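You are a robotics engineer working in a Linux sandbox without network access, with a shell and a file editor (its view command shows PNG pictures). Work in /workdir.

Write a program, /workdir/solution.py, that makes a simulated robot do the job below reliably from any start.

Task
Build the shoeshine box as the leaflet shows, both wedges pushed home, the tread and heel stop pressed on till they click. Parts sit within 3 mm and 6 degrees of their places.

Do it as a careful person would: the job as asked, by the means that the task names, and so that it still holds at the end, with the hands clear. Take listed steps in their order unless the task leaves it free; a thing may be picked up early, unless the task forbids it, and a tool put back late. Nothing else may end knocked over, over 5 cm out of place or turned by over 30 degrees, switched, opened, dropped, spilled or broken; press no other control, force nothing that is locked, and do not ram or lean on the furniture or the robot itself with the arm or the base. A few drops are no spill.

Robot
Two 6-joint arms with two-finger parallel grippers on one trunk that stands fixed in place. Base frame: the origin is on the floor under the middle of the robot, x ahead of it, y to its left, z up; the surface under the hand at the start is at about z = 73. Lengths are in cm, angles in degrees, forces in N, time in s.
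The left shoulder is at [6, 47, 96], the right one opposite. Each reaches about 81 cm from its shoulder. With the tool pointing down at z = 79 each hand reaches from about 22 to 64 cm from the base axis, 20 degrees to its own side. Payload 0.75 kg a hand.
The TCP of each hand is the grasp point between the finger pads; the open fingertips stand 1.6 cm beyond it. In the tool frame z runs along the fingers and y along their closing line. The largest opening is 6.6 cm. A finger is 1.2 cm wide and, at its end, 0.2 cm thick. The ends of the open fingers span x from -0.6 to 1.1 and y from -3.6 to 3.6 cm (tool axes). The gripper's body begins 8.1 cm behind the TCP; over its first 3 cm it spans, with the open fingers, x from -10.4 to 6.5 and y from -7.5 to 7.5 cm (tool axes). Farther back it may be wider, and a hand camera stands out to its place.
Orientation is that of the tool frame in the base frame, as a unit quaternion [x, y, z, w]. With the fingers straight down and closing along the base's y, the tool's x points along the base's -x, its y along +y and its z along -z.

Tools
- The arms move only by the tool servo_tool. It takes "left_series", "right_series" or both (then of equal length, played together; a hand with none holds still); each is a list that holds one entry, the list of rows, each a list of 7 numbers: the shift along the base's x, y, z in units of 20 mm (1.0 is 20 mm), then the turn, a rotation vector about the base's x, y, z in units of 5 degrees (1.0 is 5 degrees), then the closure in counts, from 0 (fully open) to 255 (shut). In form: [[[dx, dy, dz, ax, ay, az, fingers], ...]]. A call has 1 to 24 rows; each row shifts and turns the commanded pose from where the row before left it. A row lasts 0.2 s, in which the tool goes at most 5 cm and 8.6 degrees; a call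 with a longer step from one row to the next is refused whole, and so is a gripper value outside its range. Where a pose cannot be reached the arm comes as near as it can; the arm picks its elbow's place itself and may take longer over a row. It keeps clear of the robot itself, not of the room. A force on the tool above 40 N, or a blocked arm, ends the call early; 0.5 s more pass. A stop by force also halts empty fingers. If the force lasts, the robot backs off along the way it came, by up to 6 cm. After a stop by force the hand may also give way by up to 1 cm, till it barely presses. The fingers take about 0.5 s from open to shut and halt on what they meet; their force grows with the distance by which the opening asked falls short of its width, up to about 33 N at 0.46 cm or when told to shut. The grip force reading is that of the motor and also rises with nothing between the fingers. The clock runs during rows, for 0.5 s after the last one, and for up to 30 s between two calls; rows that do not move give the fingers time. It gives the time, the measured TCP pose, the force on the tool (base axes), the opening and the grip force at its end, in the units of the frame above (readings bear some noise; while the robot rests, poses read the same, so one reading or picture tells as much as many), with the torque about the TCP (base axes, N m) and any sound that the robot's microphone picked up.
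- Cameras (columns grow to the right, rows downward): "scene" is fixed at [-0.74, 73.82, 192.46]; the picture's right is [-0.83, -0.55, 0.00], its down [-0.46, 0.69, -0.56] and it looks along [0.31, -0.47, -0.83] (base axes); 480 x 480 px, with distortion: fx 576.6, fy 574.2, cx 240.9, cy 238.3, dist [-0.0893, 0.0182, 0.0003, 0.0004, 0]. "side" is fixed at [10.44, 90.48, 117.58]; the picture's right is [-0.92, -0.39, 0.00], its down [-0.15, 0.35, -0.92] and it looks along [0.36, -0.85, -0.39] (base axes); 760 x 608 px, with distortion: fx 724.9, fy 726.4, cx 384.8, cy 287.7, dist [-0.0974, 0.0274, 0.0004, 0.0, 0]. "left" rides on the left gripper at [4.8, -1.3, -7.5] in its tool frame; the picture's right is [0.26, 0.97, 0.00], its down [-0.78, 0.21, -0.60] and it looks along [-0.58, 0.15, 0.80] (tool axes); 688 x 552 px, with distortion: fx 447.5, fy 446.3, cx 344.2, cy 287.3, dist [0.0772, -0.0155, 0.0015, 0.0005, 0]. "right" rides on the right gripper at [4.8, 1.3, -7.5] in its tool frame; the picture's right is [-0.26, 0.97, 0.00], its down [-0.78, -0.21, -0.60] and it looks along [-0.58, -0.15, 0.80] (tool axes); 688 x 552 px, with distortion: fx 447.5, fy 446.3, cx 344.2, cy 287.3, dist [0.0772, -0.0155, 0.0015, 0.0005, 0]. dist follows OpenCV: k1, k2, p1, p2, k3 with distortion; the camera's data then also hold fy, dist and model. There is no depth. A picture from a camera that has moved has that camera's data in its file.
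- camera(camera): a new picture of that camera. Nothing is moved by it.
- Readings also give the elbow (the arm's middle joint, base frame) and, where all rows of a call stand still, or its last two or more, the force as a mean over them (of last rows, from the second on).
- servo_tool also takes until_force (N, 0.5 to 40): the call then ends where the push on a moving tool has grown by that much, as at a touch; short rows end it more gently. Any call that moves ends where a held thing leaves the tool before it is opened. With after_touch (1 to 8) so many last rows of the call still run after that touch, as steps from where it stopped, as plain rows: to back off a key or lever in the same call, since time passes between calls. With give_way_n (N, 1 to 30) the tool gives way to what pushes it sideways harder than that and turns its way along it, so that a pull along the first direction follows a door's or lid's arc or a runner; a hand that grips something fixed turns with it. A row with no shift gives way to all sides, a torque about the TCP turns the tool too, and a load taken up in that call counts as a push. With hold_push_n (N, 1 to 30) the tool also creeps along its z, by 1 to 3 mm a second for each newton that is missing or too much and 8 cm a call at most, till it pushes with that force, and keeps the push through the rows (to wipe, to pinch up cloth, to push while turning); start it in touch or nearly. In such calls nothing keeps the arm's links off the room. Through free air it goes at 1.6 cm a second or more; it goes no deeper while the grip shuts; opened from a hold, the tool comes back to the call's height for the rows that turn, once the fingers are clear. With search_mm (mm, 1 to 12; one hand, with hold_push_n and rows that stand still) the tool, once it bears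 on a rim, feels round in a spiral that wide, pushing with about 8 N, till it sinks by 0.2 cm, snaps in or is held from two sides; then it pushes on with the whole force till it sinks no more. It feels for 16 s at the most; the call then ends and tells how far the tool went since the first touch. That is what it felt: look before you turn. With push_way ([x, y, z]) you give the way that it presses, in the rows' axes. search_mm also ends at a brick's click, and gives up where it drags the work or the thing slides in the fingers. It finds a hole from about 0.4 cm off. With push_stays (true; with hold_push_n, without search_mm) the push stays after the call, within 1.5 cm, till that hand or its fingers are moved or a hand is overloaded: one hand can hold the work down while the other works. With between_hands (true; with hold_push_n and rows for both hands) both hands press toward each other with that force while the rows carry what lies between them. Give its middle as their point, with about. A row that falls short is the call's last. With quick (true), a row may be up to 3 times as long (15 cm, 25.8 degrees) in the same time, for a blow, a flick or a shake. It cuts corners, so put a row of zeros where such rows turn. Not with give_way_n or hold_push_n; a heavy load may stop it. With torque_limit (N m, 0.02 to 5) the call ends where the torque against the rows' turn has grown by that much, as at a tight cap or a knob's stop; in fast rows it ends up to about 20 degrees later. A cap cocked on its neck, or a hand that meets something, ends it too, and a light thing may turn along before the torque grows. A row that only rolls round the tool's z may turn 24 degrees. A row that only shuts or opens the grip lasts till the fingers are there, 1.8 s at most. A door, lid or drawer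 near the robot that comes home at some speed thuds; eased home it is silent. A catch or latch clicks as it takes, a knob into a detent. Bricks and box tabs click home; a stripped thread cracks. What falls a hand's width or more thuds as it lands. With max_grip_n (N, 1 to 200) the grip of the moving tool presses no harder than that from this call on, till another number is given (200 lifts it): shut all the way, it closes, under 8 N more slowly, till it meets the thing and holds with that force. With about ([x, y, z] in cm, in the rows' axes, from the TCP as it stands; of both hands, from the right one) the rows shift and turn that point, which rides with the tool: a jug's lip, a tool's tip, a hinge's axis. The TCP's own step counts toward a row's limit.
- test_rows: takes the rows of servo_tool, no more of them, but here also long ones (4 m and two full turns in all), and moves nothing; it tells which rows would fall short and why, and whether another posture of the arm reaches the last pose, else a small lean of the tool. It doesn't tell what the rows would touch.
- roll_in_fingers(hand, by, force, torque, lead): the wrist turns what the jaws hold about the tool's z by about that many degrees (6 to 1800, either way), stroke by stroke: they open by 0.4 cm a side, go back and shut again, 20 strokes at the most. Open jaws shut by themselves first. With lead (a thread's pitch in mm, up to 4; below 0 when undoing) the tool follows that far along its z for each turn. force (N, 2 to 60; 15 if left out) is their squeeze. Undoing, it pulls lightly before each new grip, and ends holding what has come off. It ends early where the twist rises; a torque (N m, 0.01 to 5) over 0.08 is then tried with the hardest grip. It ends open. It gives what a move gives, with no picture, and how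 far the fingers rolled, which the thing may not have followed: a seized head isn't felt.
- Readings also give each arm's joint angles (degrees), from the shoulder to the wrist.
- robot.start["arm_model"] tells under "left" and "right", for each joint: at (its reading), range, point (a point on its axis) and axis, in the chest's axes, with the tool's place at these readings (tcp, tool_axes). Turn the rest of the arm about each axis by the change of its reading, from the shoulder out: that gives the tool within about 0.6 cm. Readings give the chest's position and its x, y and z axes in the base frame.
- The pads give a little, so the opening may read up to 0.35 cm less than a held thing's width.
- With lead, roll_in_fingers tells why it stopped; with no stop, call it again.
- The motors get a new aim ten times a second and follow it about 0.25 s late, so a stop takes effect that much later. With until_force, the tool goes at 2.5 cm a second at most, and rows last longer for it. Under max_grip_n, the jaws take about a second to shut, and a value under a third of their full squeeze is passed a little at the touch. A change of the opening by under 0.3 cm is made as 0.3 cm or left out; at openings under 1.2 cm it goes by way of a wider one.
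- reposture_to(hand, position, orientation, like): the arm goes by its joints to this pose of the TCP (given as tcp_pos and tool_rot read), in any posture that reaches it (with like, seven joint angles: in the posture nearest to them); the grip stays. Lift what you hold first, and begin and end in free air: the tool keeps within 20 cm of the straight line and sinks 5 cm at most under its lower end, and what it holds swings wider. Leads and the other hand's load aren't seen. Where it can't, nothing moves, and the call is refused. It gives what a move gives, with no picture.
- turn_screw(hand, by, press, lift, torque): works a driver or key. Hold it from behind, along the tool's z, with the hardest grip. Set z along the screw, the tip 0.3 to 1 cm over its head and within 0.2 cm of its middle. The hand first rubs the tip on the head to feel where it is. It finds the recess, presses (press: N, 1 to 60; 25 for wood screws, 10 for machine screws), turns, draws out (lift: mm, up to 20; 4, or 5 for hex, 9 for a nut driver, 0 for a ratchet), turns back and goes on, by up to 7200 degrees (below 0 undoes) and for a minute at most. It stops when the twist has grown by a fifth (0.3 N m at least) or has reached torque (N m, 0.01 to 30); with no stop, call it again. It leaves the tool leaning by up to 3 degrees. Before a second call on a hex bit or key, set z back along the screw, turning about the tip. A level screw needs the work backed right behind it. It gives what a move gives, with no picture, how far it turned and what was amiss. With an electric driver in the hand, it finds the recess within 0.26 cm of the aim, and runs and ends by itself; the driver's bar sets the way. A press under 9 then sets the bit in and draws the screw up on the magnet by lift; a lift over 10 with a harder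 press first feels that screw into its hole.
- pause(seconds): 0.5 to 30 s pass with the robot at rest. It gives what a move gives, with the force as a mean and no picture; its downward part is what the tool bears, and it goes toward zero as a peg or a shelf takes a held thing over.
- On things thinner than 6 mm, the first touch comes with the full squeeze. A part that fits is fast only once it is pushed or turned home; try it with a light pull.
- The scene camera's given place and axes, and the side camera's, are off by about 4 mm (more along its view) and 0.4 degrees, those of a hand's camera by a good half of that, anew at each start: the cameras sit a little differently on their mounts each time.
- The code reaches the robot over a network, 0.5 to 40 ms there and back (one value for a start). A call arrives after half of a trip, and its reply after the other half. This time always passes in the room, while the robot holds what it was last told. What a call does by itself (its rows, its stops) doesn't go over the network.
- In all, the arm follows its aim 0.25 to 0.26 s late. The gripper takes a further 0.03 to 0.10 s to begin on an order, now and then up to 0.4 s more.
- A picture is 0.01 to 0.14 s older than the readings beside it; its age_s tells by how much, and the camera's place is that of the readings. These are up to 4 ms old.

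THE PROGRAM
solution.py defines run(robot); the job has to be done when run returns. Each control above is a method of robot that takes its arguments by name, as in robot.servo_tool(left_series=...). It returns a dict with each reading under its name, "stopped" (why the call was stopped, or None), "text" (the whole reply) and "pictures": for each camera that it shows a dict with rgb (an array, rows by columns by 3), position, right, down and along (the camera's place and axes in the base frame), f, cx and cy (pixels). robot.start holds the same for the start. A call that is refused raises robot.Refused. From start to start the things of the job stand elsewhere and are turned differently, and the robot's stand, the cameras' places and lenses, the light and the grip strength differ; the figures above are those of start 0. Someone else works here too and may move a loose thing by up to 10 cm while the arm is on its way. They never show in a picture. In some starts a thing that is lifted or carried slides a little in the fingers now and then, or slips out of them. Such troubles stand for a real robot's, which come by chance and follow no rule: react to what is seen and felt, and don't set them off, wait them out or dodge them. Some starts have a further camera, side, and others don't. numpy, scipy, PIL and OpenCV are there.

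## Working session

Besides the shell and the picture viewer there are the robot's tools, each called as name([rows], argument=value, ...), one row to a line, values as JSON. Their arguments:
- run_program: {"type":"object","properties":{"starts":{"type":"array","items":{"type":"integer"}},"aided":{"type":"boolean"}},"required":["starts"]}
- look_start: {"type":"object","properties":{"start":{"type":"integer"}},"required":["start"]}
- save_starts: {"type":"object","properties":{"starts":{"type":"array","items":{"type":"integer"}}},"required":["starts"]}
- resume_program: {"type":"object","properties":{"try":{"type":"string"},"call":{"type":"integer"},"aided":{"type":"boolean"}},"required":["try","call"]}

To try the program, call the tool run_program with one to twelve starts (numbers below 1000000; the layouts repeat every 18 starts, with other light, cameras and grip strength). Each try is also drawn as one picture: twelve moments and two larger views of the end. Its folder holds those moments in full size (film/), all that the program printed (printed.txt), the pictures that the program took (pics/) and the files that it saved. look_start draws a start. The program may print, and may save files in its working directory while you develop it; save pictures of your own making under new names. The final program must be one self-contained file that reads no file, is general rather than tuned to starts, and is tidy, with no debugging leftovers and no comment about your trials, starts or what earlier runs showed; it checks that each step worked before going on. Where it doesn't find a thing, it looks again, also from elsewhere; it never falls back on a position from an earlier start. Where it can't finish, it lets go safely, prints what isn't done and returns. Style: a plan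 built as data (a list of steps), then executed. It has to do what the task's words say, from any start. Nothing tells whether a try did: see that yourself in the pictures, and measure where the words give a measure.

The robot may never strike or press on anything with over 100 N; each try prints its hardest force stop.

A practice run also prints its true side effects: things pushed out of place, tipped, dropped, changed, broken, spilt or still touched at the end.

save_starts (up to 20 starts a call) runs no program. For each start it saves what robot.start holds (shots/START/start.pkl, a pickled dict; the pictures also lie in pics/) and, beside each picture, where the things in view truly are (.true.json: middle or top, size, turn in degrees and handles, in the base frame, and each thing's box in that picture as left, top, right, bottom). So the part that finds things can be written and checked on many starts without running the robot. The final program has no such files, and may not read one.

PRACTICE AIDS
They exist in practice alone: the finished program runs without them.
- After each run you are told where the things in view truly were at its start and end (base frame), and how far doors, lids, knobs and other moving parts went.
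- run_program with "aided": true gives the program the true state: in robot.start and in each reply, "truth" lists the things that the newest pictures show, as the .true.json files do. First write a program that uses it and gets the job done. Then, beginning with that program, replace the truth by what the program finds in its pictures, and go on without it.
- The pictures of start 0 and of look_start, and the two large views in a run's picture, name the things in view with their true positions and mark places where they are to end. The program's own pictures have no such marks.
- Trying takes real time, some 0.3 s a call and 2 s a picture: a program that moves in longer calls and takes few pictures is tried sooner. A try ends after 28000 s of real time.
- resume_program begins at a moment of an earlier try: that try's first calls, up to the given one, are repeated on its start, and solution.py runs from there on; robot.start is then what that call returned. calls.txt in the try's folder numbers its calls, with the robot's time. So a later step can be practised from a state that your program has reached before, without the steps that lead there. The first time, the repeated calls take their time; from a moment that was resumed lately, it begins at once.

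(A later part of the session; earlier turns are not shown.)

run_program(starts=[92,93,94,95,96,97,99,104,108], aided=true)

```text
start 92: the program ran to its end; ended at 1685 s after 700 calls; force stops 0; side effects: none; picture: runs/029_start92/film.png
truly, at the start (base frame, cm): box floor middle [51.0, 2.7, 73.8], turned -5.0 degrees; red side board middle [30.3, 28.4, 77.3], turned -90.0 degrees; red side board middle [35.7, 28.4, 77.3], turned -90.0 degrees; divider middle [41.1, 28.4, 77.3], turned -90.0 degrees; divider middle [46.5, 28.3, 77.3], turned -90.0 degrees; end board middle [51.9, 28.3, 83.2], turned -90.0 degrees; end board middle [57.3, 28.3, 83.2], turned -90.0 degrees; bridge board middle [29.7, -4.8, 73.7], turned -98.0 degrees; red wedge middle [44.1, -12.3, 73.8], turned -101.0 degrees; pillar middle [33.5, -39.7, 75.8], turned -6.0 degrees; red wedge middle [44.2, -26.9, 73.8], turned 144.0 degrees; pillar middle [53.2, -26.1, 75.8], turned 100.0 degrees; footrest middle [27.0, -41.8, 73.6], turned -90.0 degrees; brass heel stop middle [27.8, -20.4, 75.1], turned -96.0 degrees; rubber tread middle [22.8, -38.6, 73.9], turned -112.0 degrees; board stand middle [43.8, 28.4, 74.6], turned -90.0 degrees
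truly, at the end (base frame, cm): box floor middle [45.6, 1.2, 73.8], turned -89.0 degrees; red side board middle [51.9, 1.3, 79.1], turned 91.0 degrees; red side board middle [38.4, 3.0, 75.1], turned 153.0 degrees; divider middle [41.1, 28.4, 77.3], turned -90.0 degrees; divider middle [46.5, 28.3, 77.3], turned -90.0 degrees; end board middle [45.8, -10.3, 82.9], turned -179.0 degrees; end board middle [45.5, 12.7, 83.0], turned -179.0 degrees; bridge board middle [29.7, -4.8, 73.7], turned -98.0 degrees; red wedge middle [23.1, -1.4, 73.8], turned 0.0 degrees; pillar middle [33.5, -39.7, 75.8], turned -6.0 degrees; red wedge middle [44.2, -26.9, 73.8], turned 144.0 degrees; pillar middle [53.2, -26.1, 75.8], turned 100.0 degrees; footrest middle [27.0, -41.8, 73.6], turned -90.0 degrees; brass heel stop middle [27.8, -20.4, 75.1], turned -95.0 degrees; rubber tread middle [22.8, -38.6, 73.9], turned -112.0 degrees; timer knob middle [29.5, 48.0, 73.9], turned -40.0 degrees

start 93: the program ran to its end; ended at 3109 s after 1430 calls; force stops 0; side effects: none; picture: runs/029_start93/film.png
truly, at the start (base frame, cm): box floor middle [56.7, -2.0, 73.8], turned -91.0 degrees; red side board middle [42.9, 28.6, 77.3], turned -100.0 degrees; red side board middle [48.2, 27.7, 77.3], turned -100.0 degrees; divider middle [53.6, 26.7, 77.3], turned -100.0 degrees; divider middle [58.9, 25.8, 77.3], turned -100.0 degrees; end board middle [64.2, 24.8, 83.2], turned -100.0 degrees; end board middle [69.5, 23.9, 83.2], turned -100.0 degrees; bridge board middle [34.8, -6.7, 73.7], turned -91.0 degrees; red wedge middle [51.2, -23.2, 73.8], turned 119.0 degrees; pillar middle [44.3, -29.1, 75.8], turned 22.0 degrees; red wedge middle [43.9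, -36.9, 73.8], turned -42.0 degrees; pillar middle [33.4, -32.4, 75.8], turned -18.0 degrees; footrest middle [36.0, -52.3, 73.6], turned -89.0 degrees; brass heel stop middle [39.3, -35.9, 73.7], turned 2.0 degrees; rubber tread middle [53.4, -14.9, 75.5], turned -7.0 degrees; fittings board middle [56.5, -41.0, 74.2], turned -90.0 degrees
truly, at the end (base frame, cm): box floor middle [46.8, -0.1, 73.8], turned -91.0 degrees; red side board middle [40.6, 0.0, 78.2], turned -91.0 degrees; red side board middle [53.0, -0.2, 78.2], turned -91.0 degrees; divider middle [46.7, -3.9, 78.2], turned -1.0 degrees; divider middle [46.9, 3.7, 78.2], turned -1.0 degrees; end board middle [46.9, 11.4, 82.9], turned 179.0 degrees; end board middle [46.7, -11.6, 82.9], turned 179.0 degrees; bridge board middle [46.8, -0.1, 88.9], turned 89.0 degrees; red wedge middle [46.9, 11.8, 90.4], turned 89.0 degrees; pillar middle [46.9, 5.0, 91.3], turned 129.0 degrees; red wedge middle [46.7, -11.9, 90.4], turned -91.0 degrees; pillar middle [46.7, -5.0, 91.3], turned 86.0 degrees; footrest middle [46.8, 0.0, 93.6], turned 89.0 degrees; brass heel stop middle [46.7, -7.6, 94.5], turned -90.0 degrees; rubber tread middle [46.8, 5.0, 94.2], turned 89.0 degrees; timer knob middle [39.5, 48.0, 73.9], turned -40.0 degrees

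start 94: the program ran to its end; ended at 2196 s after 833 calls; force stops 0; side effects: none; picture: runs/029_start94/film.png
truly, at the start (base frame, cm): box floor middle [49.9, 4.1, 73.8], turned -84.0 degrees; red side board middle [25.6, 39.5, 77.3], turned -86.0 degrees; red side board middle [31.0, 39.9, 77.3], turned -86.0 degrees; divider middle [36.4, 40.2, 77.3], turned -86.0 degrees; divider middle [41.8, 40.5, 77.3], turned -86.0 degrees; end board middle [47.2, 40.9, 83.2], turned -86.0 degrees; end board middle [52.6, 41.2, 83.2], turned -86.0 degrees; bridge board middle [26.4, 4.1, 73.7], turned -89.0 degrees; red wedge middle [35.1, 8.6, 73.8], turned 42.0 degrees; pillar middle [56.6, -14.6, 75.8], turned -64.0 degrees; red wedge middle [44.9, -41.2, 73.8], turned 54.0 degrees; pillar middle [33.2, -38.6, 75.8], turned -66.0 degrees; footrest middle [24.7, -26.3, 73.6], turned -93.0 degrees; brass heel stop middle [44.4, -15.7, 75.1], turned 73.0 degrees; rubber tread middle [44.7, -1.0, 75.5], turned -154.0 degrees; fittings board middle [42.0, -23.9, 74.2], turned -84.0 degrees
truly, at the end (base frame, cm): box floor middle [42.2, 3.1, 73.8], turned -85.0 degrees; red side board middle [25.6, 39.5, 77.3], turned -86.0 degrees; red side board middle [31.0, 39.9, 77.3], turned -86.0 degrees; divider middle [36.4, 40.2, 77.3], turned -86.0 degrees; divider middle [41.8, 40.5, 77.3], turned -86.0 degrees; end board middle [43.4, -8.3, 82.9], turned -175.0 degrees; end board middle [80.6, 19.2, 73.6], turned -130.0 degrees; bridge board middle [27.4, 4.2, 73.7], turned -89.0 degrees; red wedge middle [41.2, 25.2, 73.8], turned 37.0 degrees; pillar middle [56.6, -14.6, 75.8], turned -64.0 degrees; red wedge middle [44.9, -41.2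, 73.8], turned 54.0 degrees; pillar middle [33.2, -38.6, 75.8], turned -66.0 degrees; footrest middle [24.7, -26.3, 73.6], turned -93.0 degrees; brass heel stop middle [41.2, -38.3, 73.7], turned 90.0 degrees; rubber tread middle [37.4, -20.0, 75.4], turned -14.0 degrees; board stand middle [39.1, 40.4, 74.6], turned -86.0 degrees

start 95: the program ran to its end; ended at 3377 s after 1495 calls; force stops 0; side effects: none; picture: runs/029_start95/film.png
truly, at the start (base frame, cm): box floor middle [49.7, 2.8, 73.8], turned -110.0 degrees; red side board middle [42.1, 39.2, 77.3], turned -108.0 degrees; red side board middle [47.3, 37.5, 77.3], turned -108.0 degrees; divider middle [52.4, 35.9, 77.3], turned -108.0 degrees; divider middle [57.5, 34.2, 77.3], turned -108.0 degrees; end board middle [62.7, 32.6, 83.2], turned -108.0 degrees; end board middle [67.8, 30.9, 83.2], turned -108.0 degrees; bridge board middle [31.5, 0.5, 73.7], turned -93.0 degrees; red wedge middle [38.9, -30.3, 73.8], turned 114.0 degrees; pillar middle [63.5, -35.6, 75.8], turned -98.0 degrees; red wedge middle [38.4, -39.7, 73.8], turned -61.0 degrees; pillar middle [63.6, -26.8, 75.8], turned 156.0 degrees; footrest middle [30.9, -30.8, 73.6], turned -85.0 degrees; brass heel stop middle [34.4, -21.2, 74.1], turned 65.0 degrees; rubber tread middle [58.3, -6.7, 73.8], turned -68.0 degrees; board stand middle [55.0, 35.1, 74.6], turned -108.0 degrees
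truly, at the end (base frame, cm): box floor middle [41.8, 1.7, 73.8], turned -87.0 degrees; red side board middle [48.0, 2.1, 78.2], turned -87.0 degrees; red side board middle [35.6, 1.4, 78.2], turned -87.0 degrees; divider middle [41.6, 5.5, 78.2], turned 3.0 degrees; divider middle [42.0, -2.1, 78.2], turned -177.0 degrees; end board middle [41.1, 13.2, 82.9], turned -177.0 degrees; end board middle [42.4, -9.8, 82.9], turned -177.0 degrees; bridge board middle [41.8, 1.7, 88.9], turned -87.0 degrees; red wedge middle [41.1, 13.6, 90.4], turned 93.0 degrees; pillar middle [42.1, -3.2, 91.3], turned -100.0 degrees; red wedge middle [42.4, -10.0, 90.4], turned -87.0 degrees; pillar middle [41.5, 6.8, 91.3], turned 178.0 degrees; footrest middle [41.8, 1.8, 93.6], turned 94.0 degrees; brass heel stop middle [42.3, -5.8, 94.5], turned 93.0 degrees; rubber tread middle [41.5, 6.8, 94.2], turned -86.0 degrees; blue shoe nozzle middle [56.5, 55.3, 78.9], turned -90.0 degrees

start 96: the program ran to its end; ended at 1096 s after 415 calls; force stops 1, the hardest at 55 N; side effects: shine end0 is still touched; picture: runs/029_start96/film.png
truly, at the start (base frame, cm): box floor middle [50.2, 0.6, 73.8], turned 96.0 degrees; red side board middle [34.4, 33.3, 77.3], turned -97.0 degrees; red side board middle [39.7, 32.7, 77.3], turned -97.0 degrees; divider middle [45.1, 32.1, 77.3], turned -97.0 degrees; divider middle [50.5, 31.5, 77.3], turned -97.0 degrees; end board middle [55.8, 30.9, 83.2], turned -97.0 degrees; end board middle [61.2, 30.3, 83.2], turned -97.0 degrees; bridge board middle [29.1, 1.0, 73.7], turned -79.0 degrees; red wedge middle [21.3, -35.8, 73.8], turned 93.0 degrees; pillar middle [32.4, -20.7, 75.8], turned -110.0 degrees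; red wedge middle [37.9, -17.7, 73.8], turned -96.0 degrees; pillar middle [56.0, -30.7, 75.8], turned -164.0 degrees; footrest middle [27.1, -36.5, 73.6], turned -88.0 degrees; brass heel stop middle [46.7, -50.0, 73.7], turned -59.0 degrees; rubber tread middle [51.3, -18.6, 73.8], turned -93.0 degrees; board stand middle [47.8, 31.8, 74.6], turned -97.0 degrees
truly, at the end (base frame, cm): box floor middle [43.6, 1.7, 73.8], turned 92.0 degrees; red side board middle [34.3, 33.3, 77.3], turned -97.0 degrees; red side board middle [39.7, 32.7, 77.3], turned -97.0 degrees; divider middle [45.1, 32.1, 77.3], turned -97.0 degrees; divider middle [50.5, 31.5, 77.3], turned -97.0 degrees; end board middle [30.1, 49.0, 99.5], turned 93.0 degrees; end board middle [41.5, -7.7, 75.3], turned 85.0 degrees; bridge board middle [29.1, 1.0, 73.7], turned -79.0 degrees; red wedge middle [21.3, -35.8, 73.8], turned 93.0 degrees; pillar middle [32.4, -20.7, 75.8], turned -110.0 degrees; red wedge middle [37.9, -17.7, 73.8], turned -96.0 degrees; pillar middle [56.0, -30.7, 75.8], turned -164.0 degrees; footrest middle [27.1, -36.5, 73.6], turned -88.0 degrees; brass heel stop middle [46.7, -50.0, 73.7], turned -59.0 degrees; rubber tread middle [51.0, -18.6, 73.8], turned -93.0 degrees; timer knob middle [29.5, 53.0, 73.9], turned -40.0 degrees

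start 97: the program ran to its end; ended at 1308 s after 489 calls; force stops 0; side effects: none; picture: runs/029_start97/film.png
truly, at the start (base frame, cm): box floor middle [46.3, -1.5, 73.8], turned -101.0 degrees; red side board middle [27.4, 33.6, 77.3], turned -107.0 degrees; red side board middle [32.5, 32.0, 77.3], turned -107.0 degrees; divider middle [37.7, 30.4, 77.3], turned -107.0 degrees; divider middle [42.9, 28.8, 77.3], turned -107.0 degrees; end board middle [48.0, 27.3, 83.2], turned -107.0 degrees; end board middle [53.2, 25.7, 83.2], turned -107.0 degrees; bridge board middle [27.7, -4.0, 73.7], turned -87.0 degrees; red wedge middle [31.8, -46.7, 73.8], turned 135.0 degrees; pillar middle [31.2, -25.0, 75.8], turned 79.0 degrees; red wedge middle [29.8, -37.5, 73.8], turned -108.0 degrees; pillar middle [54.8, -22.3, 75.8], turned -68.0 degrees; footrest middle [23.7, -34.9, 73.6], turned 89.0 degrees; brass heel stop middle [43.5, -13.0, 75.4], turned -151.0 degrees; rubber tread middle [37.3, 1.4, 74.6], turned 36.0 degrees; board stand middle [40.3, 29.6, 74.6], turned -107.0 degrees
truly, at the end (base frame, cm): box floor middle [41.2, 1.7, 73.8], turned -94.0 degrees; red side board middle [27.4, 33.6, 77.3], turned -107.0 degrees; red side board middle [32.5, 32.0, 77.3], turned -107.0 degrees; divider middle [37.7, 30.4, 77.3], turned -107.0 degrees; divider middle [42.9, 28.8, 77.3], turned -107.0 degrees; end board middle [48.0, 27.3, 83.2], turned -107.0 degrees; end board middle [55.3, 2.5, 82.4], turned -91.0 degrees; bridge board middle [27.7, -4.0, 73.7], turned -87.0 degrees; red wedge middle [31.8, -46.7, 73.8], turned 135.0 degrees; pillar middle [31.2, -25.0, 75.8], turned 79.0 degrees; red wedge middle [29.8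, -37.5, 73.8], turned -108.0 degrees; pillar middle [54.8, -22.3, 75.8], turned -68.0 degrees; footrest middle [23.7, -34.9, 73.6], turned 89.0 degrees; brass heel stop middle [40.4, -10.2, 75.4], turned -18.0 degrees; rubber tread middle [42.4, -31.6, 75.4], turned -89.0 degrees; timer knob middle [29.5, 53.0, 73.9], turned -40.0 degrees

start 99: the program ran to its end; ended at 2581 s after 1163 calls; force stops 0; side effects: none; picture: runs/029_start99/film.png
truly, at the start (base frame, cm): box floor middle [48.0, 9.0, 73.8], turned -103.0 degrees; red side board middle [30.5, 39.6, 77.3], turned -86.0 degrees; red side board middle [35.9, 40.0, 77.3], turned -86.0 degrees; divider middle [41.3, 40.3, 77.3], turned -86.0 degrees; divider middle [46.7, 40.7, 77.3], turned -86.0 degrees; end board middle [52.1, 41.0, 83.2], turned -86.0 degrees; end board middle [57.4, 41.4, 83.2], turned -86.0 degrees; bridge board middle [25.3, 6.0, 73.7], turned -88.0 degrees; red wedge middle [34.6, -26.1, 73.8], turned -106.0 degrees; pillar middle [35.4, -13.4, 75.8], turned 41.0 degrees; red wedge middle [34.8, -35.0, 73.8], turned 60.0 degrees; pillar middle [57.4, -10.0, 75.8], turned 42.0 degrees; footrest middle [27.5, -29.0, 73.6], turned -90.0 degrees; brass heel stop middle [54.7, -23.3, 75.1], turned 149.0 degrees; rubber tread middle [34.4, -5.1, 73.8], turned -1.0 degrees; board stand middle [44.0, 40.5, 74.6], turned -86.0 degrees
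truly, at the end (base frame, cm): box floor middle [41.5, 3.5, 73.8], turned -86.0 degrees; red side board middle [35.4, 3.2, 78.2], turned 94.0 degrees; red side board middle [47.8, 4.0, 78.2], turned 94.0 degrees; divider middle [41.9, -0.2, 78.2], turned 4.0 degrees; divider middle [41.4, 7.3, 78.2], turned 4.0 degrees; end board middle [40.8, 15.0, 82.9], turned 4.0 degrees; end board middle [42.3, -7.9, 82.9], turned -176.0 degrees; bridge board middle [41.5, 3.5, 88.9], turned 94.0 degrees; red wedge middle [40.8, 15.4, 90.4], turned 93.0 degrees; pillar middle [41.2, 8.6, 91.3], turned 5.0 degrees; red wedge middle [42.3, -8.2, 90.4], turned -86.0 degrees; pillar middle [41.9, -1.4, 91.3], turned -6.0 degrees; footrest middle [41.6, 3.6, 93.6], turned 94.0 degrees; brass heel stop middle [42.2, -4.0, 94.5], turned -86.0 degrees; rubber tread middle [41.2, 8.6, 94.2], turned 95.0 degrees; timer knob middle [29.5, 63.0, 73.9], turned -40.0 degrees

start 104: the program ran to its end; ended at 2758 s after 1258 calls; force stops 0; side effects: none; picture: runs/029_start104/film.png
truly, at the start (base frame, cm): box floor middle [47.6, 15.0, 73.8], turned 180.0 degrees; red side board middle [20.8, 40.6, 77.3], turned -95.0 degrees; red side board middle [26.2, 40.1, 77.3], turned -95.0 degrees; divider middle [31.6, 39.6, 77.3], turned -95.0 degrees; divider middle [37.0, 39.1, 77.3], turned -95.0 degrees; end board middle [42.4, 38.6, 83.2], turned -95.0 degrees; end board middle [47.7, 38.1, 83.2], turned -95.0 degrees; bridge board middle [23.6, 3.5, 73.7], turned -93.0 degrees; red wedge middle [44.9, -0.8, 73.8], turned -95.0 degrees; pillar middle [32.0, -13.7, 75.8], turned -154.0 degrees; red wedge middle [29.6, -36.6, 73.8], turned -151.0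 degrees; pillar middle [29.5, -23.3, 75.8], turned -95.0 degrees; footrest middle [20.6, -26.5, 73.6], turned -97.0 degrees; brass heel stop middle [49.6, -19.9, 75.1], turned 85.0 degrees; rubber tread middle [35.8, -5.5, 73.8], turned -92.0 degrees; board stand middle [34.3, 39.4, 74.6], turned -95.0 degrees
truly, at the end (base frame, cm): box floor middle [40.1, 3.9, 73.8], turned -90.0 degrees; red side board middle [33.9, 3.9, 78.2], turned 90.0 degrees; red side board middle [46.3, 3.9, 78.2], turned 90.0 degrees; divider middle [40.0, 7.6, 78.2], turned -180.0 degrees; divider middle [40.0, 0.0, 78.2], turned -180.0 degrees; end board middle [40.1, -7.6, 82.9], turned 0.0 degrees; end board middle [40.0, 15.3, 83.0], turned -180.0 degrees; bridge board middle [40.1, 3.9, 88.9], turned -90.0 degrees; red wedge middle [40.1, 15.7, 90.4], turned 90.0 degrees; pillar middle [40.1, 8.9, 91.3], turned -97.0 degrees; red wedge middle [40.1, -7.9, 90.4], turned -89.0 degrees; pillar middle [40.1, -1.1, 91.3], turned 49.0 degrees; footrest middle [40.1, 3.9, 93.6], turned 90.0 degrees; brass heel stop middle [40.1, -3.7, 94.5], turned -90.0 degrees; rubber tread middle [40.1, 8.9, 94.2], turned -90.0 degrees; blue shoe nozzle middle [46.5, 60.3, 78.9], turned -90.0 degrees

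start 108: the program ran to its end; ended at 2875 s after 1197 calls; force stops 0; side effects: none; picture: runs/029_start108/film.png
truly, at the start (base frame, cm): box floor middle [47.6, 10.3, 73.8], turned -81.0 degrees; red side board middle [27.9, 36.3, 77.3], turned -90.0 degrees; red side board middle [33.3, 36.3, 77.3], turned -90.0 degrees; divider middle [38.7, 36.3, 77.3], turned -90.0 degrees; divider middle [44.1, 36.3, 77.3], turned -90.0 degrees; end board middle [49.5, 36.3, 83.2], turned -90.0 degrees; end board middle [54.9, 36.3, 83.2], turned -90.0 degrees; bridge board middle [25.3, 3.6, 73.7], turned -92.0 degrees; red wedge middle [32.8, -8.6, 73.8], turned -67.0 degrees; pillar middle [41.4, -9.1, 75.8], turned 8.0 degrees; red wedge middle [30.7, -36.2, 73.8], turned -79.0 degrees; pillar middle [52.0, -8.1, 75.8], turned 74.0 degrees; footrest middle [24.2, -24.6, 73.6], turned -88.0 degrees; brass heel stop middle [43.9, -15.4, 74.1], turned 90.0 degrees; rubber tread middle [27.9, 8.4, 74.5], turned 157.0 degrees; board stand middle [41.4, 36.3, 74.6], turned -90.0 degrees
truly, at the end (base frame, cm): box floor middle [43.2, 1.5, 73.8], turned -86.0 degrees; red side board middle [37.1, 1.1, 78.2], turned 93.0 degrees; red side board middle [49.5, 1.9, 78.2], turned 93.0 degrees; divider middle [43.1, 5.3, 78.2], turned -176.0 degrees; divider middle [43.5, -2.3, 78.2], turned -176.0 degrees; end board middle [43.9, -9.9, 83.0], turned -176.0 degrees; end board middle [42.5, 13.0, 82.9], turned 3.0 degrees; bridge board middle [43.3, 1.6, 88.9], turned -86.0 degrees; red wedge middle [42.5, 13.3, 90.4], turned 93.0 degrees; pillar middle [28.7, -40.6, 74.3], turned 152.0 degrees; red wedge middle [43.9, -10.2, 90.4], turned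 -87.0 degrees; pillar middle [25.8, -38.3, 75.8], turned -138.0 degrees; footrest middle [24.2, -24.6, 73.6], turned -88.0 degrees; brass heel stop middle [30.5, -17.8, 73.7], turned 105.0 degrees; rubber tread middle [39.4, 21.8, 73.8], turned 0.0 degrees; blue shoe nozzle middle [51.5, 60.3, 78.9], turned -90.0 degrees
```

```bash
cd /workdir; bash dev/sum.sh 029 | cut -c1-200
```

```text
## 029_start104
1255 ==== checkpoint end clock 2745.8 cpu 343
rss 474 NOT DONE []
## 029_start108
931: put in the pillar no. 1: the right arm stopped: stopped in row 7 (right hand): the held thing left the tool; the commanded pose is now the measured one
1000: put in the pillar no. 1: the pillar is not where it was
1065: put in the pillar no. 1: the pillar is not where it was
1131: put in the pillar no. 1: the pillar is not where it was
1196: put in the pillar no. 1: the pillar is not where it was
1196 ==== checkpoint end clock 2854.2 cpu 660
rss 507 NOT DONE ['put in the pillar no. 1', 'put in the pillar no. 2', 'put in the footrest', 'put in the tre
## 029_start92
260: put in the side board no. 1: test drop
344: put in the side board no. 1: something is in the way of the left hand
435: put in the side board no. 1: the side board does not sit right
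566: put in the side board no. 1: the side board does not sit right
696: put in the side board no. 1: the side board does not sit right
 696 ==== checkpoint end clock 1669.4 cpu 390
rss 543 NOT DONE ['put in the side board no. 1', 'put in the side board no. 2', 'put in the divider no. 1', 'p
## 029_start93
532: put in the divider no. 1: test drop
1427 ==== checkpoint end clock 3095.5 cpu 368
rss 499 NOT DONE []
## 029_start94
72: lay the floor ready: something is in the way of the left hand
439: put in the end board no. 1: test drop
581: put in the end board no. 2: no hand gets at the end board
644: put in the end board no. 2: no hand gets at the end board
705: put in the end board no. 2: no hand gets at the end board
768: put in the end board no. 2: no hand gets at the end board
831: put in the end board no. 2: no hand gets at the end board
 831 ==== checkpoint end clock 2187.7 cpu 557
rss 504 NOT DONE ['put in the end board no. 2', 'put in the side board no. 1', 'put in the side board no. 2', 
## 029_start95
93: lay the floor ready: no hand gets at the tread
421: put in the side board no. 1: test drop
883: put in the wedge no. 1: the wedge is not where it was
1491 ==== checkpoint end clock 3361.9 cpu 472
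rss 545 NOT DONE []
## 029_start96
116: put in the end board no. 1: test drop
227: put in the end board no. 1: something is in the way of the left hand
261: put in the end board no. 1: something is in the way of the left hand
357: put in the end board no. 1: something is in the way of the left hand
397: put in the end board no. 1: something is in the way of the left hand
 401 ==== checkpoint end clock 1047.3 cpu 317
rss 533 NOT DONE ['put in the end board no. 1', 'put in the end board no. 2', 'put in the side board no. 1', '
## 029_start97
110: lay the floor ready: something is in the way of the right hand
234: put in the end board no. 1: something is in the way of the left hand
278: put in the end board no. 1: something is in the way of the left hand
353: put in the end board no. 1: something is in the way of the left hand
396: put in the end board no. 1: something is in the way of the left hand
471: put in the end board no. 1: something is in the way of the left hand
 478 ==== checkpoint end clock 1274.6 cpu 514
rss 525 NOT DONE ['put in the end board no. 1', 'put in the end board no. 2', 'put in the side board no. 1', '
## 029_start99
1160 ==== checkpoint end clock 2569.0 cpu 332
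rss 561 NOT DONE []
```

```bash
cd /workdir && cat src/30_motion.py; bash dev/cut.sh 029_start97 95 280 "fit\|stock" 230 | head -90
```

```text
# ---------------------------------------------------------------- driving the soft arms

SAG = np.array([(0.05, -0.36, 0.04, 0, -0.05, 0), (0, 1.74, 0.85, 2.3, 1.8, 0)])
FRICTION = np.array([(0.08, 0.07, 0.31, 0.08, 0.12, 0.08), (0, 0.84, 0.14, 0, 0, 0)])
STIFFNESS = np.array([1.25, 6.8, 8.0, 1.05, 2.0, 0.5])
WIDEST = 6.6
ROW_UNITS = np.array([2, 2, 2, 5, 5, 5])


class Arm:
    """What is known of one arm: its readings, the pose it was last told, and what it holds."""

    def __init__(self, side, calibration):
        self.side, self.calibration, self.nominal = side, calibration, Linkage(side)
        self.q = self.opening = self.aim = self.held = self.grasp = self.grip = self.squeezed = None
        self.closure, self.trim, self.adrift, self.tries = 0, np.zeros(6), True, 0

    @property
    def linkage(self):
        return self.calibration[self.side]

    @property
    def tool(self):
        return self.linkage.forward(self.q)

    @property
    def slipped(self):
        return self.opening < max(self.squeezed - 0.7, self.squeezed / 2)

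    @property
    def hold(self):
        """The grasp with which the part is truly held."""
        return replace(self.grip, pose=inverse(self.grasp))

    def solve(self, tool):
        return self.linkage.solve(tool)

    def read(self, reply):
        rotation = Rotation.from_quat(reply[self.side + "_tool_rot"]).as_matrix()
        self.q = self.nominal.solve(frame(rotation, reply[self.side + "_tcp_pos"]))
        joints = np.delete(reply[self.side + "_joint angles"], 2)
        if not np.abs(self.q - joints).max() < 0.3:
            self.q = joints
        self.opening = reply[self.side + "_opening"]
        if self.held:
            self.held.pose = self.tool @ self.grasp

    def aim_for(self, q, way=0.0):
        """The pose to ask for, so that joints that are going this way (-1 to 1 each) come to read q."""
        load = -self.nominal.twists(q, carry(self.nominal.forward(q), -12 * Z))[2]
        lag = SAG[0] + SAG[1] * load - way * (FRICTION[0] + FRICTION[1] * np.abs(load)) + self.trim
        return self.nominal.forward(q - lag)

    def aim_to_push(self, tool, force):
        """The pose to ask for, so that the fingertips push with a force while the tool stands in a pose."""
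        q = self.solve(tool)
        torques = np.degrees(self.linkage.twists(q, carry(tool, TIP * Z))[:3]).T @ force / 100
        return self.aim_for(q + torques / STIFFNESS, np.clip((self.solve(shifted(tool, unit(force))) - q) / 0.4, -1, 1))

    def aims_along(self, path, dwell):
        """Aims for a path of joint angles that make up for sag and friction, and then rest on its end."""
        way, aims = np.zeros(6), []
        for step, q in zip(np.diff(np.vstack([self.q, path]), axis=0), path):
            way = np.clip(way + step / 0.2, -1, 1)
            aims.append(self.aim_for(q, way))
        return aims + aims[-1:] * dwell + [self.aim_for(path[-1])]

    def rows_to(self, aims):
        rows = []
        for aim in aims:
            for pose in between(self.aim, aim, 4.8, 8.3):
                rows.append([*(twist_to(self.aim, pose) / ROW_UNITS).tolist(), self.closure])
                self.aim = pose
        return rows


class Rig:
    """The robot's controls, with the readings kept up to date."""

    def __init__(self, robot):
        self.robot = robot
        self.calibration = {side: Linkage(side) for side in SIDES}
        self.arms = {side: Arm(side, self.calibration) for side in SIDES}
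        self.reply, self.snaps = robot.start, 0
        for arm in self.arms.values():
            arm.read(robot.start)
            arm.aim = arm.aim_for(arm.q)

    def other(self, arm):
        return next(a for a in self.arms.values() if a is not arm)

    def call(self, control, **arguments):
        try:
            self.reply = getattr(self.robot, control)(**arguments)
        except self.robot.Refused as refusal:
            raise Trouble(f"{control} was refused: {refusal}") from refusal
        for arm in self.arms.values():
            arm.read(self.reply)
        self.snaps += str(self.reply.get("heard")).count("snap")
        note("  heard", self.reply["heard"]) if self.reply.get("heard") else None
        return self.reply

    def picture(self, arm):
        picture = self.robot.camera(camera=arm.side)["pictures"][arm.side]
        return View(arm.side, picture, {a.side: (a.q, a.opening) for a in self.arms.values()}, self.calibration)

    def play(self, aims, **options):
        """Sends each arm through its aims. Returns why it was cut short, if it was."""
        series = {arm: arm.rows_to(poses) for arm, poses in aims.items()}
        count = max(map(len, series.values()))
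        for arm, rows in series.items():
            rows += [[0] * 6 + [arm.closure]] * (count - len(rows))
        for first in range(0, count, 24):
            reply = self.call("servo_tool", **{f"{arm.side}_series": [rows[first:first + 24]]
                                               for arm, rows in series.items()}, **options)
            short = reply["stopped"] or next((key for key in reply if "out of reach" in key), None)
            if short:
                for arm in series:
                    arm.aim, arm.adrift = arm.nominal.forward(arm.q), True
                return short
        return None

    def anchor(self, arm):
        """Makes the pose that the arm was last told known exactly."""
        aim = arm.aim_for(arm.q)
        self.call("reposture_to", hand=arm.side, position=aim[:3, 3].tolist(),
                  orientation=Rotation.from_matrix(aim[:3, :3]).as_quat().tolist())
        arm.aim, arm.adrift = aim, False

    def follow(self, arm, path, dwell=0):
        """Goes along a path of joint angles on which nothing should stop the arm."""
        short = self.play({arm: arm.aims_along(path, dwell)})
        if short:
            raise Trouble(f"the {arm.side} arm stopped: {short}")

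    def line(self, arm, goal, step=1.0, start=None):
        """Joint angles along the straight way of the tool to a goal."""
        path = arm.solve(between(arm.tool if start is None else start, goal, step, 3 * step))
        if np.isnan(path).any():
            raise Trouble(f"the {arm.side} arm is too short")
        return path

    def slide(self, arm, goal, step=1.0):
        self.follow(arm, self.line(arm, goal, step), dwell=2)

    def settle(self, arm, goal, point=None, within=(0.1, 0.1, 0.15), step=1.0, tries=5):
        """Slides to a goal in free air, and corrects till a point that rides with the tool is where it should be."""
        local, trim = np.zeros(3) if point is None else carry(inverse(arm.tool), point), arm.trim
        misses = [0]
        for _ in range(tries):
            self.slide(arm, goal, step)
            misses.append(apart(arm.tool, goal)[0])
            if min(misses[-2:]) > 0.85 or self.reply[arm.side + "_wrist_force"][2] > 18:
                arm.trim = trim
                self.slide(arm, arm.tool)
                raise Trouble(f"something is in the way of the {arm.side} hand")
            arm.trim = arm.trim + 0.45 * np.clip(arm.q - arm.solve(goal), -1, 1)
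            if (np.abs(carry(arm.tool, local) - carry(goal, local)) < within).all():
                return

    def grip(self, arm, opening):
        closure = int(np.clip(round(255 * (1 - opening / WIDEST)), 0, 255))
        if closure != arm.closure:
            arm.closure = closure
            self.play({arm: [arm.aim] * 2})
 108 hint tread 0.74 [-0.12 0.08 -0.01]
 108 found tread [0.81 0.7 ] [43.08 -30.76 75.36] [0.01 -0.01 1. ]
 108 site 4.3 [41. 2.] 91.0 from [46.53 -0.73] 79.99 to 91.0 False
 108 drag right 0.03 13 [-0. 0. -1. 44.04 -13.58 75.24]
lay the floor ready: something is in the way of the right hand
 115 ==== checkpoint lay the floor ready clock 304.3 cpu 146
 168 hint bridge 0.89 [-0. 0. -0.04]
 168 hint floor 0.82 [0.04 0.03 0.02]
 168 hint side board 0.87 [0. 0.01 -0.03]
 168 hint side board 0.85 [0.01 0. -0.01]
 168 hint end board 0.82 [0.02 0. -0.01]
 168 hint end board 0.8 [0.01 0.01 0. ]
 168 hint footrest 0.79 [0.01 -0.03 0.04]
 168 hint divider 0.86 [0.01 -0. -0.03]
 168 hint divider 0.85 [0.02 -0. -0.02]
 168 hint tread 0.89 [0.02 -0.15 -0.03]
 168 hint wedge 0.89 [0.01 -0.01 0. ]
 168 hint wedge 0.89 [0.01 -0.01 0. ]
 168 hint pillar 0.67 [-0. 0. -0.]
 168 found pillar [0.74 0.63] [55.32 -21.42 75.81] [-0. 0. 1.]
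 168 hint pillar 0.65 [-0. -0. 0.02]
 168 found pillar [0.72 0.6 ] [31.75 -24.46 75.83] [-0.01 -0. 1. ]
 168 found heel stop [0.31 0.34] [44.5 -11.93 75.31] [-0. 1. 0.]
 168 ==== checkpoint lay the floor ready clock 409.9 cpu 230
 177 hint floor 0.8 [-0.06 0.09 -0.04]
 177 site 4.77 [41. 2.] 91.0 from [46.48 -0.67] 79.81 to 91.0 False
 177 drag right 0.5 13 [-0. 0. -1. 41.99 -13.16 75.21]
 185 at grasp [0.03 -0.04 -0. 0.13 -0.03 0.23]
 186 closed 1.82 1.84 [0.01 -0.03 0.01 0.13 -0.03 0.12]
 201 hint floor 0.88 [0.31 -0.07 -0.07]
 201 site 2.21 [41.34 2.37] 86.9 from [41.34 2.37] 86.9 to 86.9 False
 201 ==== checkpoint put in the end board no. 1 clock 528.8 cpu 239
 210 hint end board 0.79 [-0.02 0.02 -0.08]
 210 grasp left end board 4.78 3.0 [0.58 -0.17 -0.79] [-0.03 -0.61 -0.79] [50.39 48.15 50.23 34.1 54.27 -54.56]
 221 at grasp [0.02 0.12 -0.17 0.17 0.18 -0.07]
 222 closed 2.94 3.0 [0.08 0.09 -0.17 -0.07 0.16 -0.01]
 234 seen 3.42 [0.47 -1.26 0.06 0.47 -1.2 -0.06]
put in the end board no. 1: something is in the way of the left hand
 (SlantedInsertion if kind is END else Insertion)(shop, arm, seat).run()
 241 ==== checkpoint put in the end board no. 1 clock 624.9 cpu 244
 269 hint floor 0.76 [0.05 -0.05 0.07]
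 269 hint bridge 0.86 [0. -0.01 0.03]
 269 hint footrest 0.77 [0. 0. 0.02]
 269 hint tread 0.91 [-0.01 0.01 0.01]
 269 hint wedge 0.88 [0. 0.01 0.01]
 269 hint wedge 0.89 [-0. 0.01 0. ]
 269 hint pillar 0.61 [-0.01 -0. -0. ]
 269 scan pillar 0.61 [-0.01 -0. -0. ]
 269 scan pillar 0.62 [-0.01 0. 0.01]
 269 found pillar [0.69 0.65] [55.31 -21.42 75.82] [0. -0. 1.]
 269 hint pillar 0.57 [0.01 -0. -0. ]
 269 scan pillar 0.6 [0.01 -0.01 0.04]
 269 scan pillar 0.6 [0.01 -0.01 0.04]
 269 found pillar [0.67 0.63] [31.76 -24.46 75.87] [-0. -0.01 1. ]
 269 found heel stop [0.4 0.36] [40.79 -9.54 75.38] [-0. 1. -0.]
 269 ==== checkpoint put in the end board no. 1 clock 687.5 cpu 305
 278 seen 3.7 [-0.27 -0.55 -0.04 -0.27 -0.54 0.04]
put in the end board no. 1: something is in the way of the left hand
```

```bash
cd /workdir && cat > /tmp/q.py <<'E'
exec(open('dev/lab.py').read())
for run,rs in (('029_start97',[(108,116),(228,242),(272,284)]),('029_start94',[(66,75)]),('029_start96',[(218,232),(255,266)]),('029_start92',[(336,348)])):
    L=logof(run); print(run)
    for a,b in rs:
        for i in range(a,b):
            n,kw,r=L[i]
            if n=='camera': continue
            s='left' if 'left_series' in kw or kw.get('hand')=='left' else 'right'
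            print(i,n[:6],s,len(kw.get(s+'_series',[[]])[0]),r[s+'_tcp_pos'],r[s+'_wrist_force'],np.round(r[s+'_joint angles']).astype(int),r['stopped'])
E
timeout 100 python /tmp/q.py
```

```text
029_start97
109 servo_ right 17 [43.53, -14.78, 79.75] [0.6, 1.1, -0.1] [  41   42    0   78    0   63 -130] None
111 servo_ right 2 [43.55, -14.77, 79.77] [-4.9, -3.9, -0.8] [  41   42    0   78    0   63 -130] None
112 servo_ right 5 [43.38, -14.92, 77.91] [-5.9, -5.2, -1.0] [  41   43    0   79    0   60 -130] None
113 servo_ right 4 [43.7, -14.97, 78.06] [2.7, 3.5, -1.5] [  41   43    0   78   -1   61 -130] None
114 servo_ right 7 [44.12, -14.59, 77.67] [-9.3, -8.4, 21.8] [  41   44    0   78   -1   59 -130] None
115 servo_ right 4 [44.13, -14.6, 77.7] [-0.7, 0.2, -2.1] [  41   44    0   78   -1   59 -130] None
228 servo_ right 24 [23.26, -5.73, 92.98] [-2.7, -14.0, 0.6] [ 83  36   0  72 -37  98  84] None
229 servo_ right 6 [23.94, -4.13, 87.87] [0.8, 5.2, 0.7] [ 82  44   0  70 -37  95  86] None
230 servo_ right 2 [23.94, -4.16, 87.89] [-0.8, -6.7, -0.1] [ 82  44   0  70 -37  95  86] None
232 servo_ right 24 [24.5, -24.16, 89.02] [8.4, 8.4, -3.2] [ 47  15   0 109   6  84  14] None
233 servo_ right 22 [40.28, -18.04, 79.89] [-5.5, -2.4, 0.4] [ 19  40   0 103  67  63 -62] None
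235 servo_ left 4 [41.71, -2.56, 93.78] [-1.1, -0.1, -1.5] [ 42  34   0  84  75  42 -99] None
236 servo_ left 4 [41.76, -2.6, 93.64] [-3.0, 1.8, -3.4] [ 42  34   0  84  75  42 -98] None
237 servo_ left 4 [41.81, -2.73, 93.84] [-1.5, 1.2, -2.3] [ 42  34   0  84  75  42 -99] None
238 servo_ left 5 [42.21, -3.22, 93.38] [2.0, -0.6, 4.3] [  42   35    0   83   78   41 -102] None
239 servo_ left 5 [42.33, -3.13, 93.31] [-1.5, 1.9, 4.3] [  42   35    0   83   77   41 -100] None
240 servo_ left 4 [42.32, -3.11, 93.33] [-6.1, 3.7, -2.6] [  42   35    0   83   77   41 -100] None
241 servo_ left 4 [42.44, -3.13, 93.69] [4.4, -3.8, -2.6] [  42   35    0   82   77   41 -100] None
273 servo_ right 24 [23.29, -6.04, 92.94] [-1.8, -14.2, 0.3] [ 83  36   0  74 -37  98  84] None
274 servo_ right 6 [24.11, -4.41, 87.58] [-1.0, -5.4, -1.0] [ 82  44   0  70 -37  94  87] None
276 servo_ right 24 [24.38, -24.78, 88.98] [9.5, 8.1, -3.0] [ 45  14   0 111   8  83  10] None
277 servo_ right 21 [40.54, -18.07, 79.79] [-6.1, -0.9, 0.3] [ 19  40   0 102  66  63 -62] None
279 servo_ left 4 [42.03, -2.45, 93.97] [0.0, -0.8, -3.4] [ 42  34   0  83  72  42 -96] None
280 servo_ left 4 [41.84, -2.6, 94.03] [-0.6, -0.9, -3.1] [ 42  34   0  83  72  42 -96] None
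281 servo_ left 6 [42.25, -3.05, 93.41] [-0.7, 3.3, 4.0] [ 42  35   0  82  75  41 -98] None
282 servo_ left 5 [42.25, -3.06, 93.38] [-4.6, 3.8, 4.0] [ 42  35   0  82  75  41 -98] None
283 servo_ left 4 [42.2, -3.05, 93.4] [-1.9, -0.3, -3.1] [ 42  35   0  82  74  42 -98] None
029_start94
66 servo_ left 3 [29.67, 8.81, 80.62] [-1.2, 0.4, -1.1] [38 42  0 94 56 70 45] None
68 servo_ left 24 [33.29, 4.77, 79.35] [-12.5, 9.6, 4.1] [ 40  57   0  65  48  86 148] None
69 servo_ left 5 [33.51, 4.4, 79.38] [-9.1, 7.8, 1.9] [ 40  58   0  62  47  87 157] None
71 servo_ left 18 [24.98, 4.39, 82.9] [4.0, -6.3, -3.0] [61 30  0 94 14 53 92] None
73 servo_ left 2 [24.93, 4.38, 83.05] [-1.6, 1.7, -2.9] [61 30  0 94 14 54 92] None
74 servo_ left 8 [22.92, 3.23, 79.64] [-2.3, 4.5, 0.8] [ 65  41   0  80  11  68 119] None
029_start96
218 servo_ right 10 [27.08, -3.21, 87.29] [0.1, -1.7, -0.1] [ 80  45   0  68 -40  91  82] None
220 servo_ right 24 [28.21, -24.05, 88.81] [9.0, 9.2, -2.6] [ 43  16   0 106   5  81   9] None
221 servo_ right 21 [43.74, -18.16, 79.2] [-1.1, 0.1, 0.8] [ 18  43   0  95  62  63 -58] None
223 servo_ left 4 [44.32, -2.97, 91.87] [4.5, -0.2, 9.3] [43 38  0 76 59 39 96] None
224 servo_ left 4 [44.3, -2.95, 91.83] [6.4, -0.5, 10.5] [43 37  0 76 59 39 96] None
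225 servo_ left 4 [44.25, -2.93, 91.78] [-3.7, 7.1, 8.0] [43 37  0 76 59 39 96] None
226 servo_ left 4 [44.22, -2.94, 91.75] [-1.4, 4.9, 11.1] [43 38  0 76 59 39 96] None
227 servo_ left 4 [44.2, -2.97, 91.72] [1.0, 4.7, 12.4] [43 38  0 76 59 39 96] None
228 servo_ left 8 [42.9, -3.68, 89.18] [7.3, -5.8, 1.3] [44 40  0 77 59 38 95] None
229 servo_ left 11 [42.91, -3.61, 89.3] [3.2, -1.9, -2.2] [44 40  0 77 58 39 97] None
230 servo_ left 4 [41.8, -4.2, 88.32] [1.3, -0.5, 4.0] [45 40  0 77 58 39 96] None
231 servo_ left 13 [40.04, -4.61, 90.42] [-0.8, -0.6, -4.0] [ 47  38   0  75  51  43 105] None
255 servo_ right 20 [28.12, -35.89, 106.08] [2.8, -0.7, 3.0] [  0 -30   0 125  34  80  76] None
257 servo_ right 12 [47.5, -35.62, 105.57] [1.2, -0.7, 0.4] [  0   0   0 100  39  65  71] None
259 servo_ right 18 [30.33, -49.4, 108.54] [0.5, -0.1, -1.1] [ -5 -25   0 110   0  90   0] None
260 servo_ left 16 [25.74, 40.15, 92.02] [1.2, -0.3, -4.1] [ 12   1   0 124   8  88  12] None
262 servo_ left 5 [25.77, 40.33, 89.7] [5.3, 0.1, -2.7] [ 11   5   0 125   8  84  11] None
263 servo_ left 5 [25.87, 40.11, 89.93] [1.9, -0.1, -3.4] [ 11   4   0 125   8  84  11] None
264 servo_ left 4 [25.23, 39.99, 89.4] [1.7, -0.2, 1.7] [ 13   6   0 125   8  84  11] None
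265 servo_ left 17 [30.22, 48.62, 107.14] [-3.0, -0.3, -3.0] [ -3 -23   0 111  -1  90   1] None
029_start92
336 servo_ left 24 [49.53, 3.0, 99.46] [-20.7, 17.8, -9.1] [ 39  45   0  37  19  79 -48] None
337 servo_ left 8 [51.69, 1.54, 90.01] [-16.1, 13.2, -5.0] [ 39  54   0  39  22  69 -57] None
339 servo_ right 24 [37.97, -6.05, 91.36] [-5.4, -10.8, 3.3] [ 72  34   0  94 -76  68  55] None
340 servo_ right 6 [39.04, -4.98, 85.99] [-1.7, -6.6, 1.2] [ 71  42   0  90 -79  66  60] None
342 servo_ right 24 [42.62, -12.41, 97.4] [2.0, 1.4, -5.7] [39 27  0 69 12 80 52] None
343 servo_ right 13 [47.35, -9.99, 99.56] [14.5, 6.8, 2.5] [29 32  0 64 40 75 46] None
345 servo_ left 4 [51.66, 1.42, 89.74] [-14.6, 11.5, -4.8] [ 39  53   0  40  22  67 -58] None
346 servo_ left 10 [51.68, 1.29, 85.38] [-5.4, 4.9, 3.1] [ 39  55   0  46  24  61 -61] None
347 servo_ left 5 [51.66, 1.25, 85.37] [-2.7, 2.7, 5.1] [ 39  55   0  45  24  61 -61] None
```

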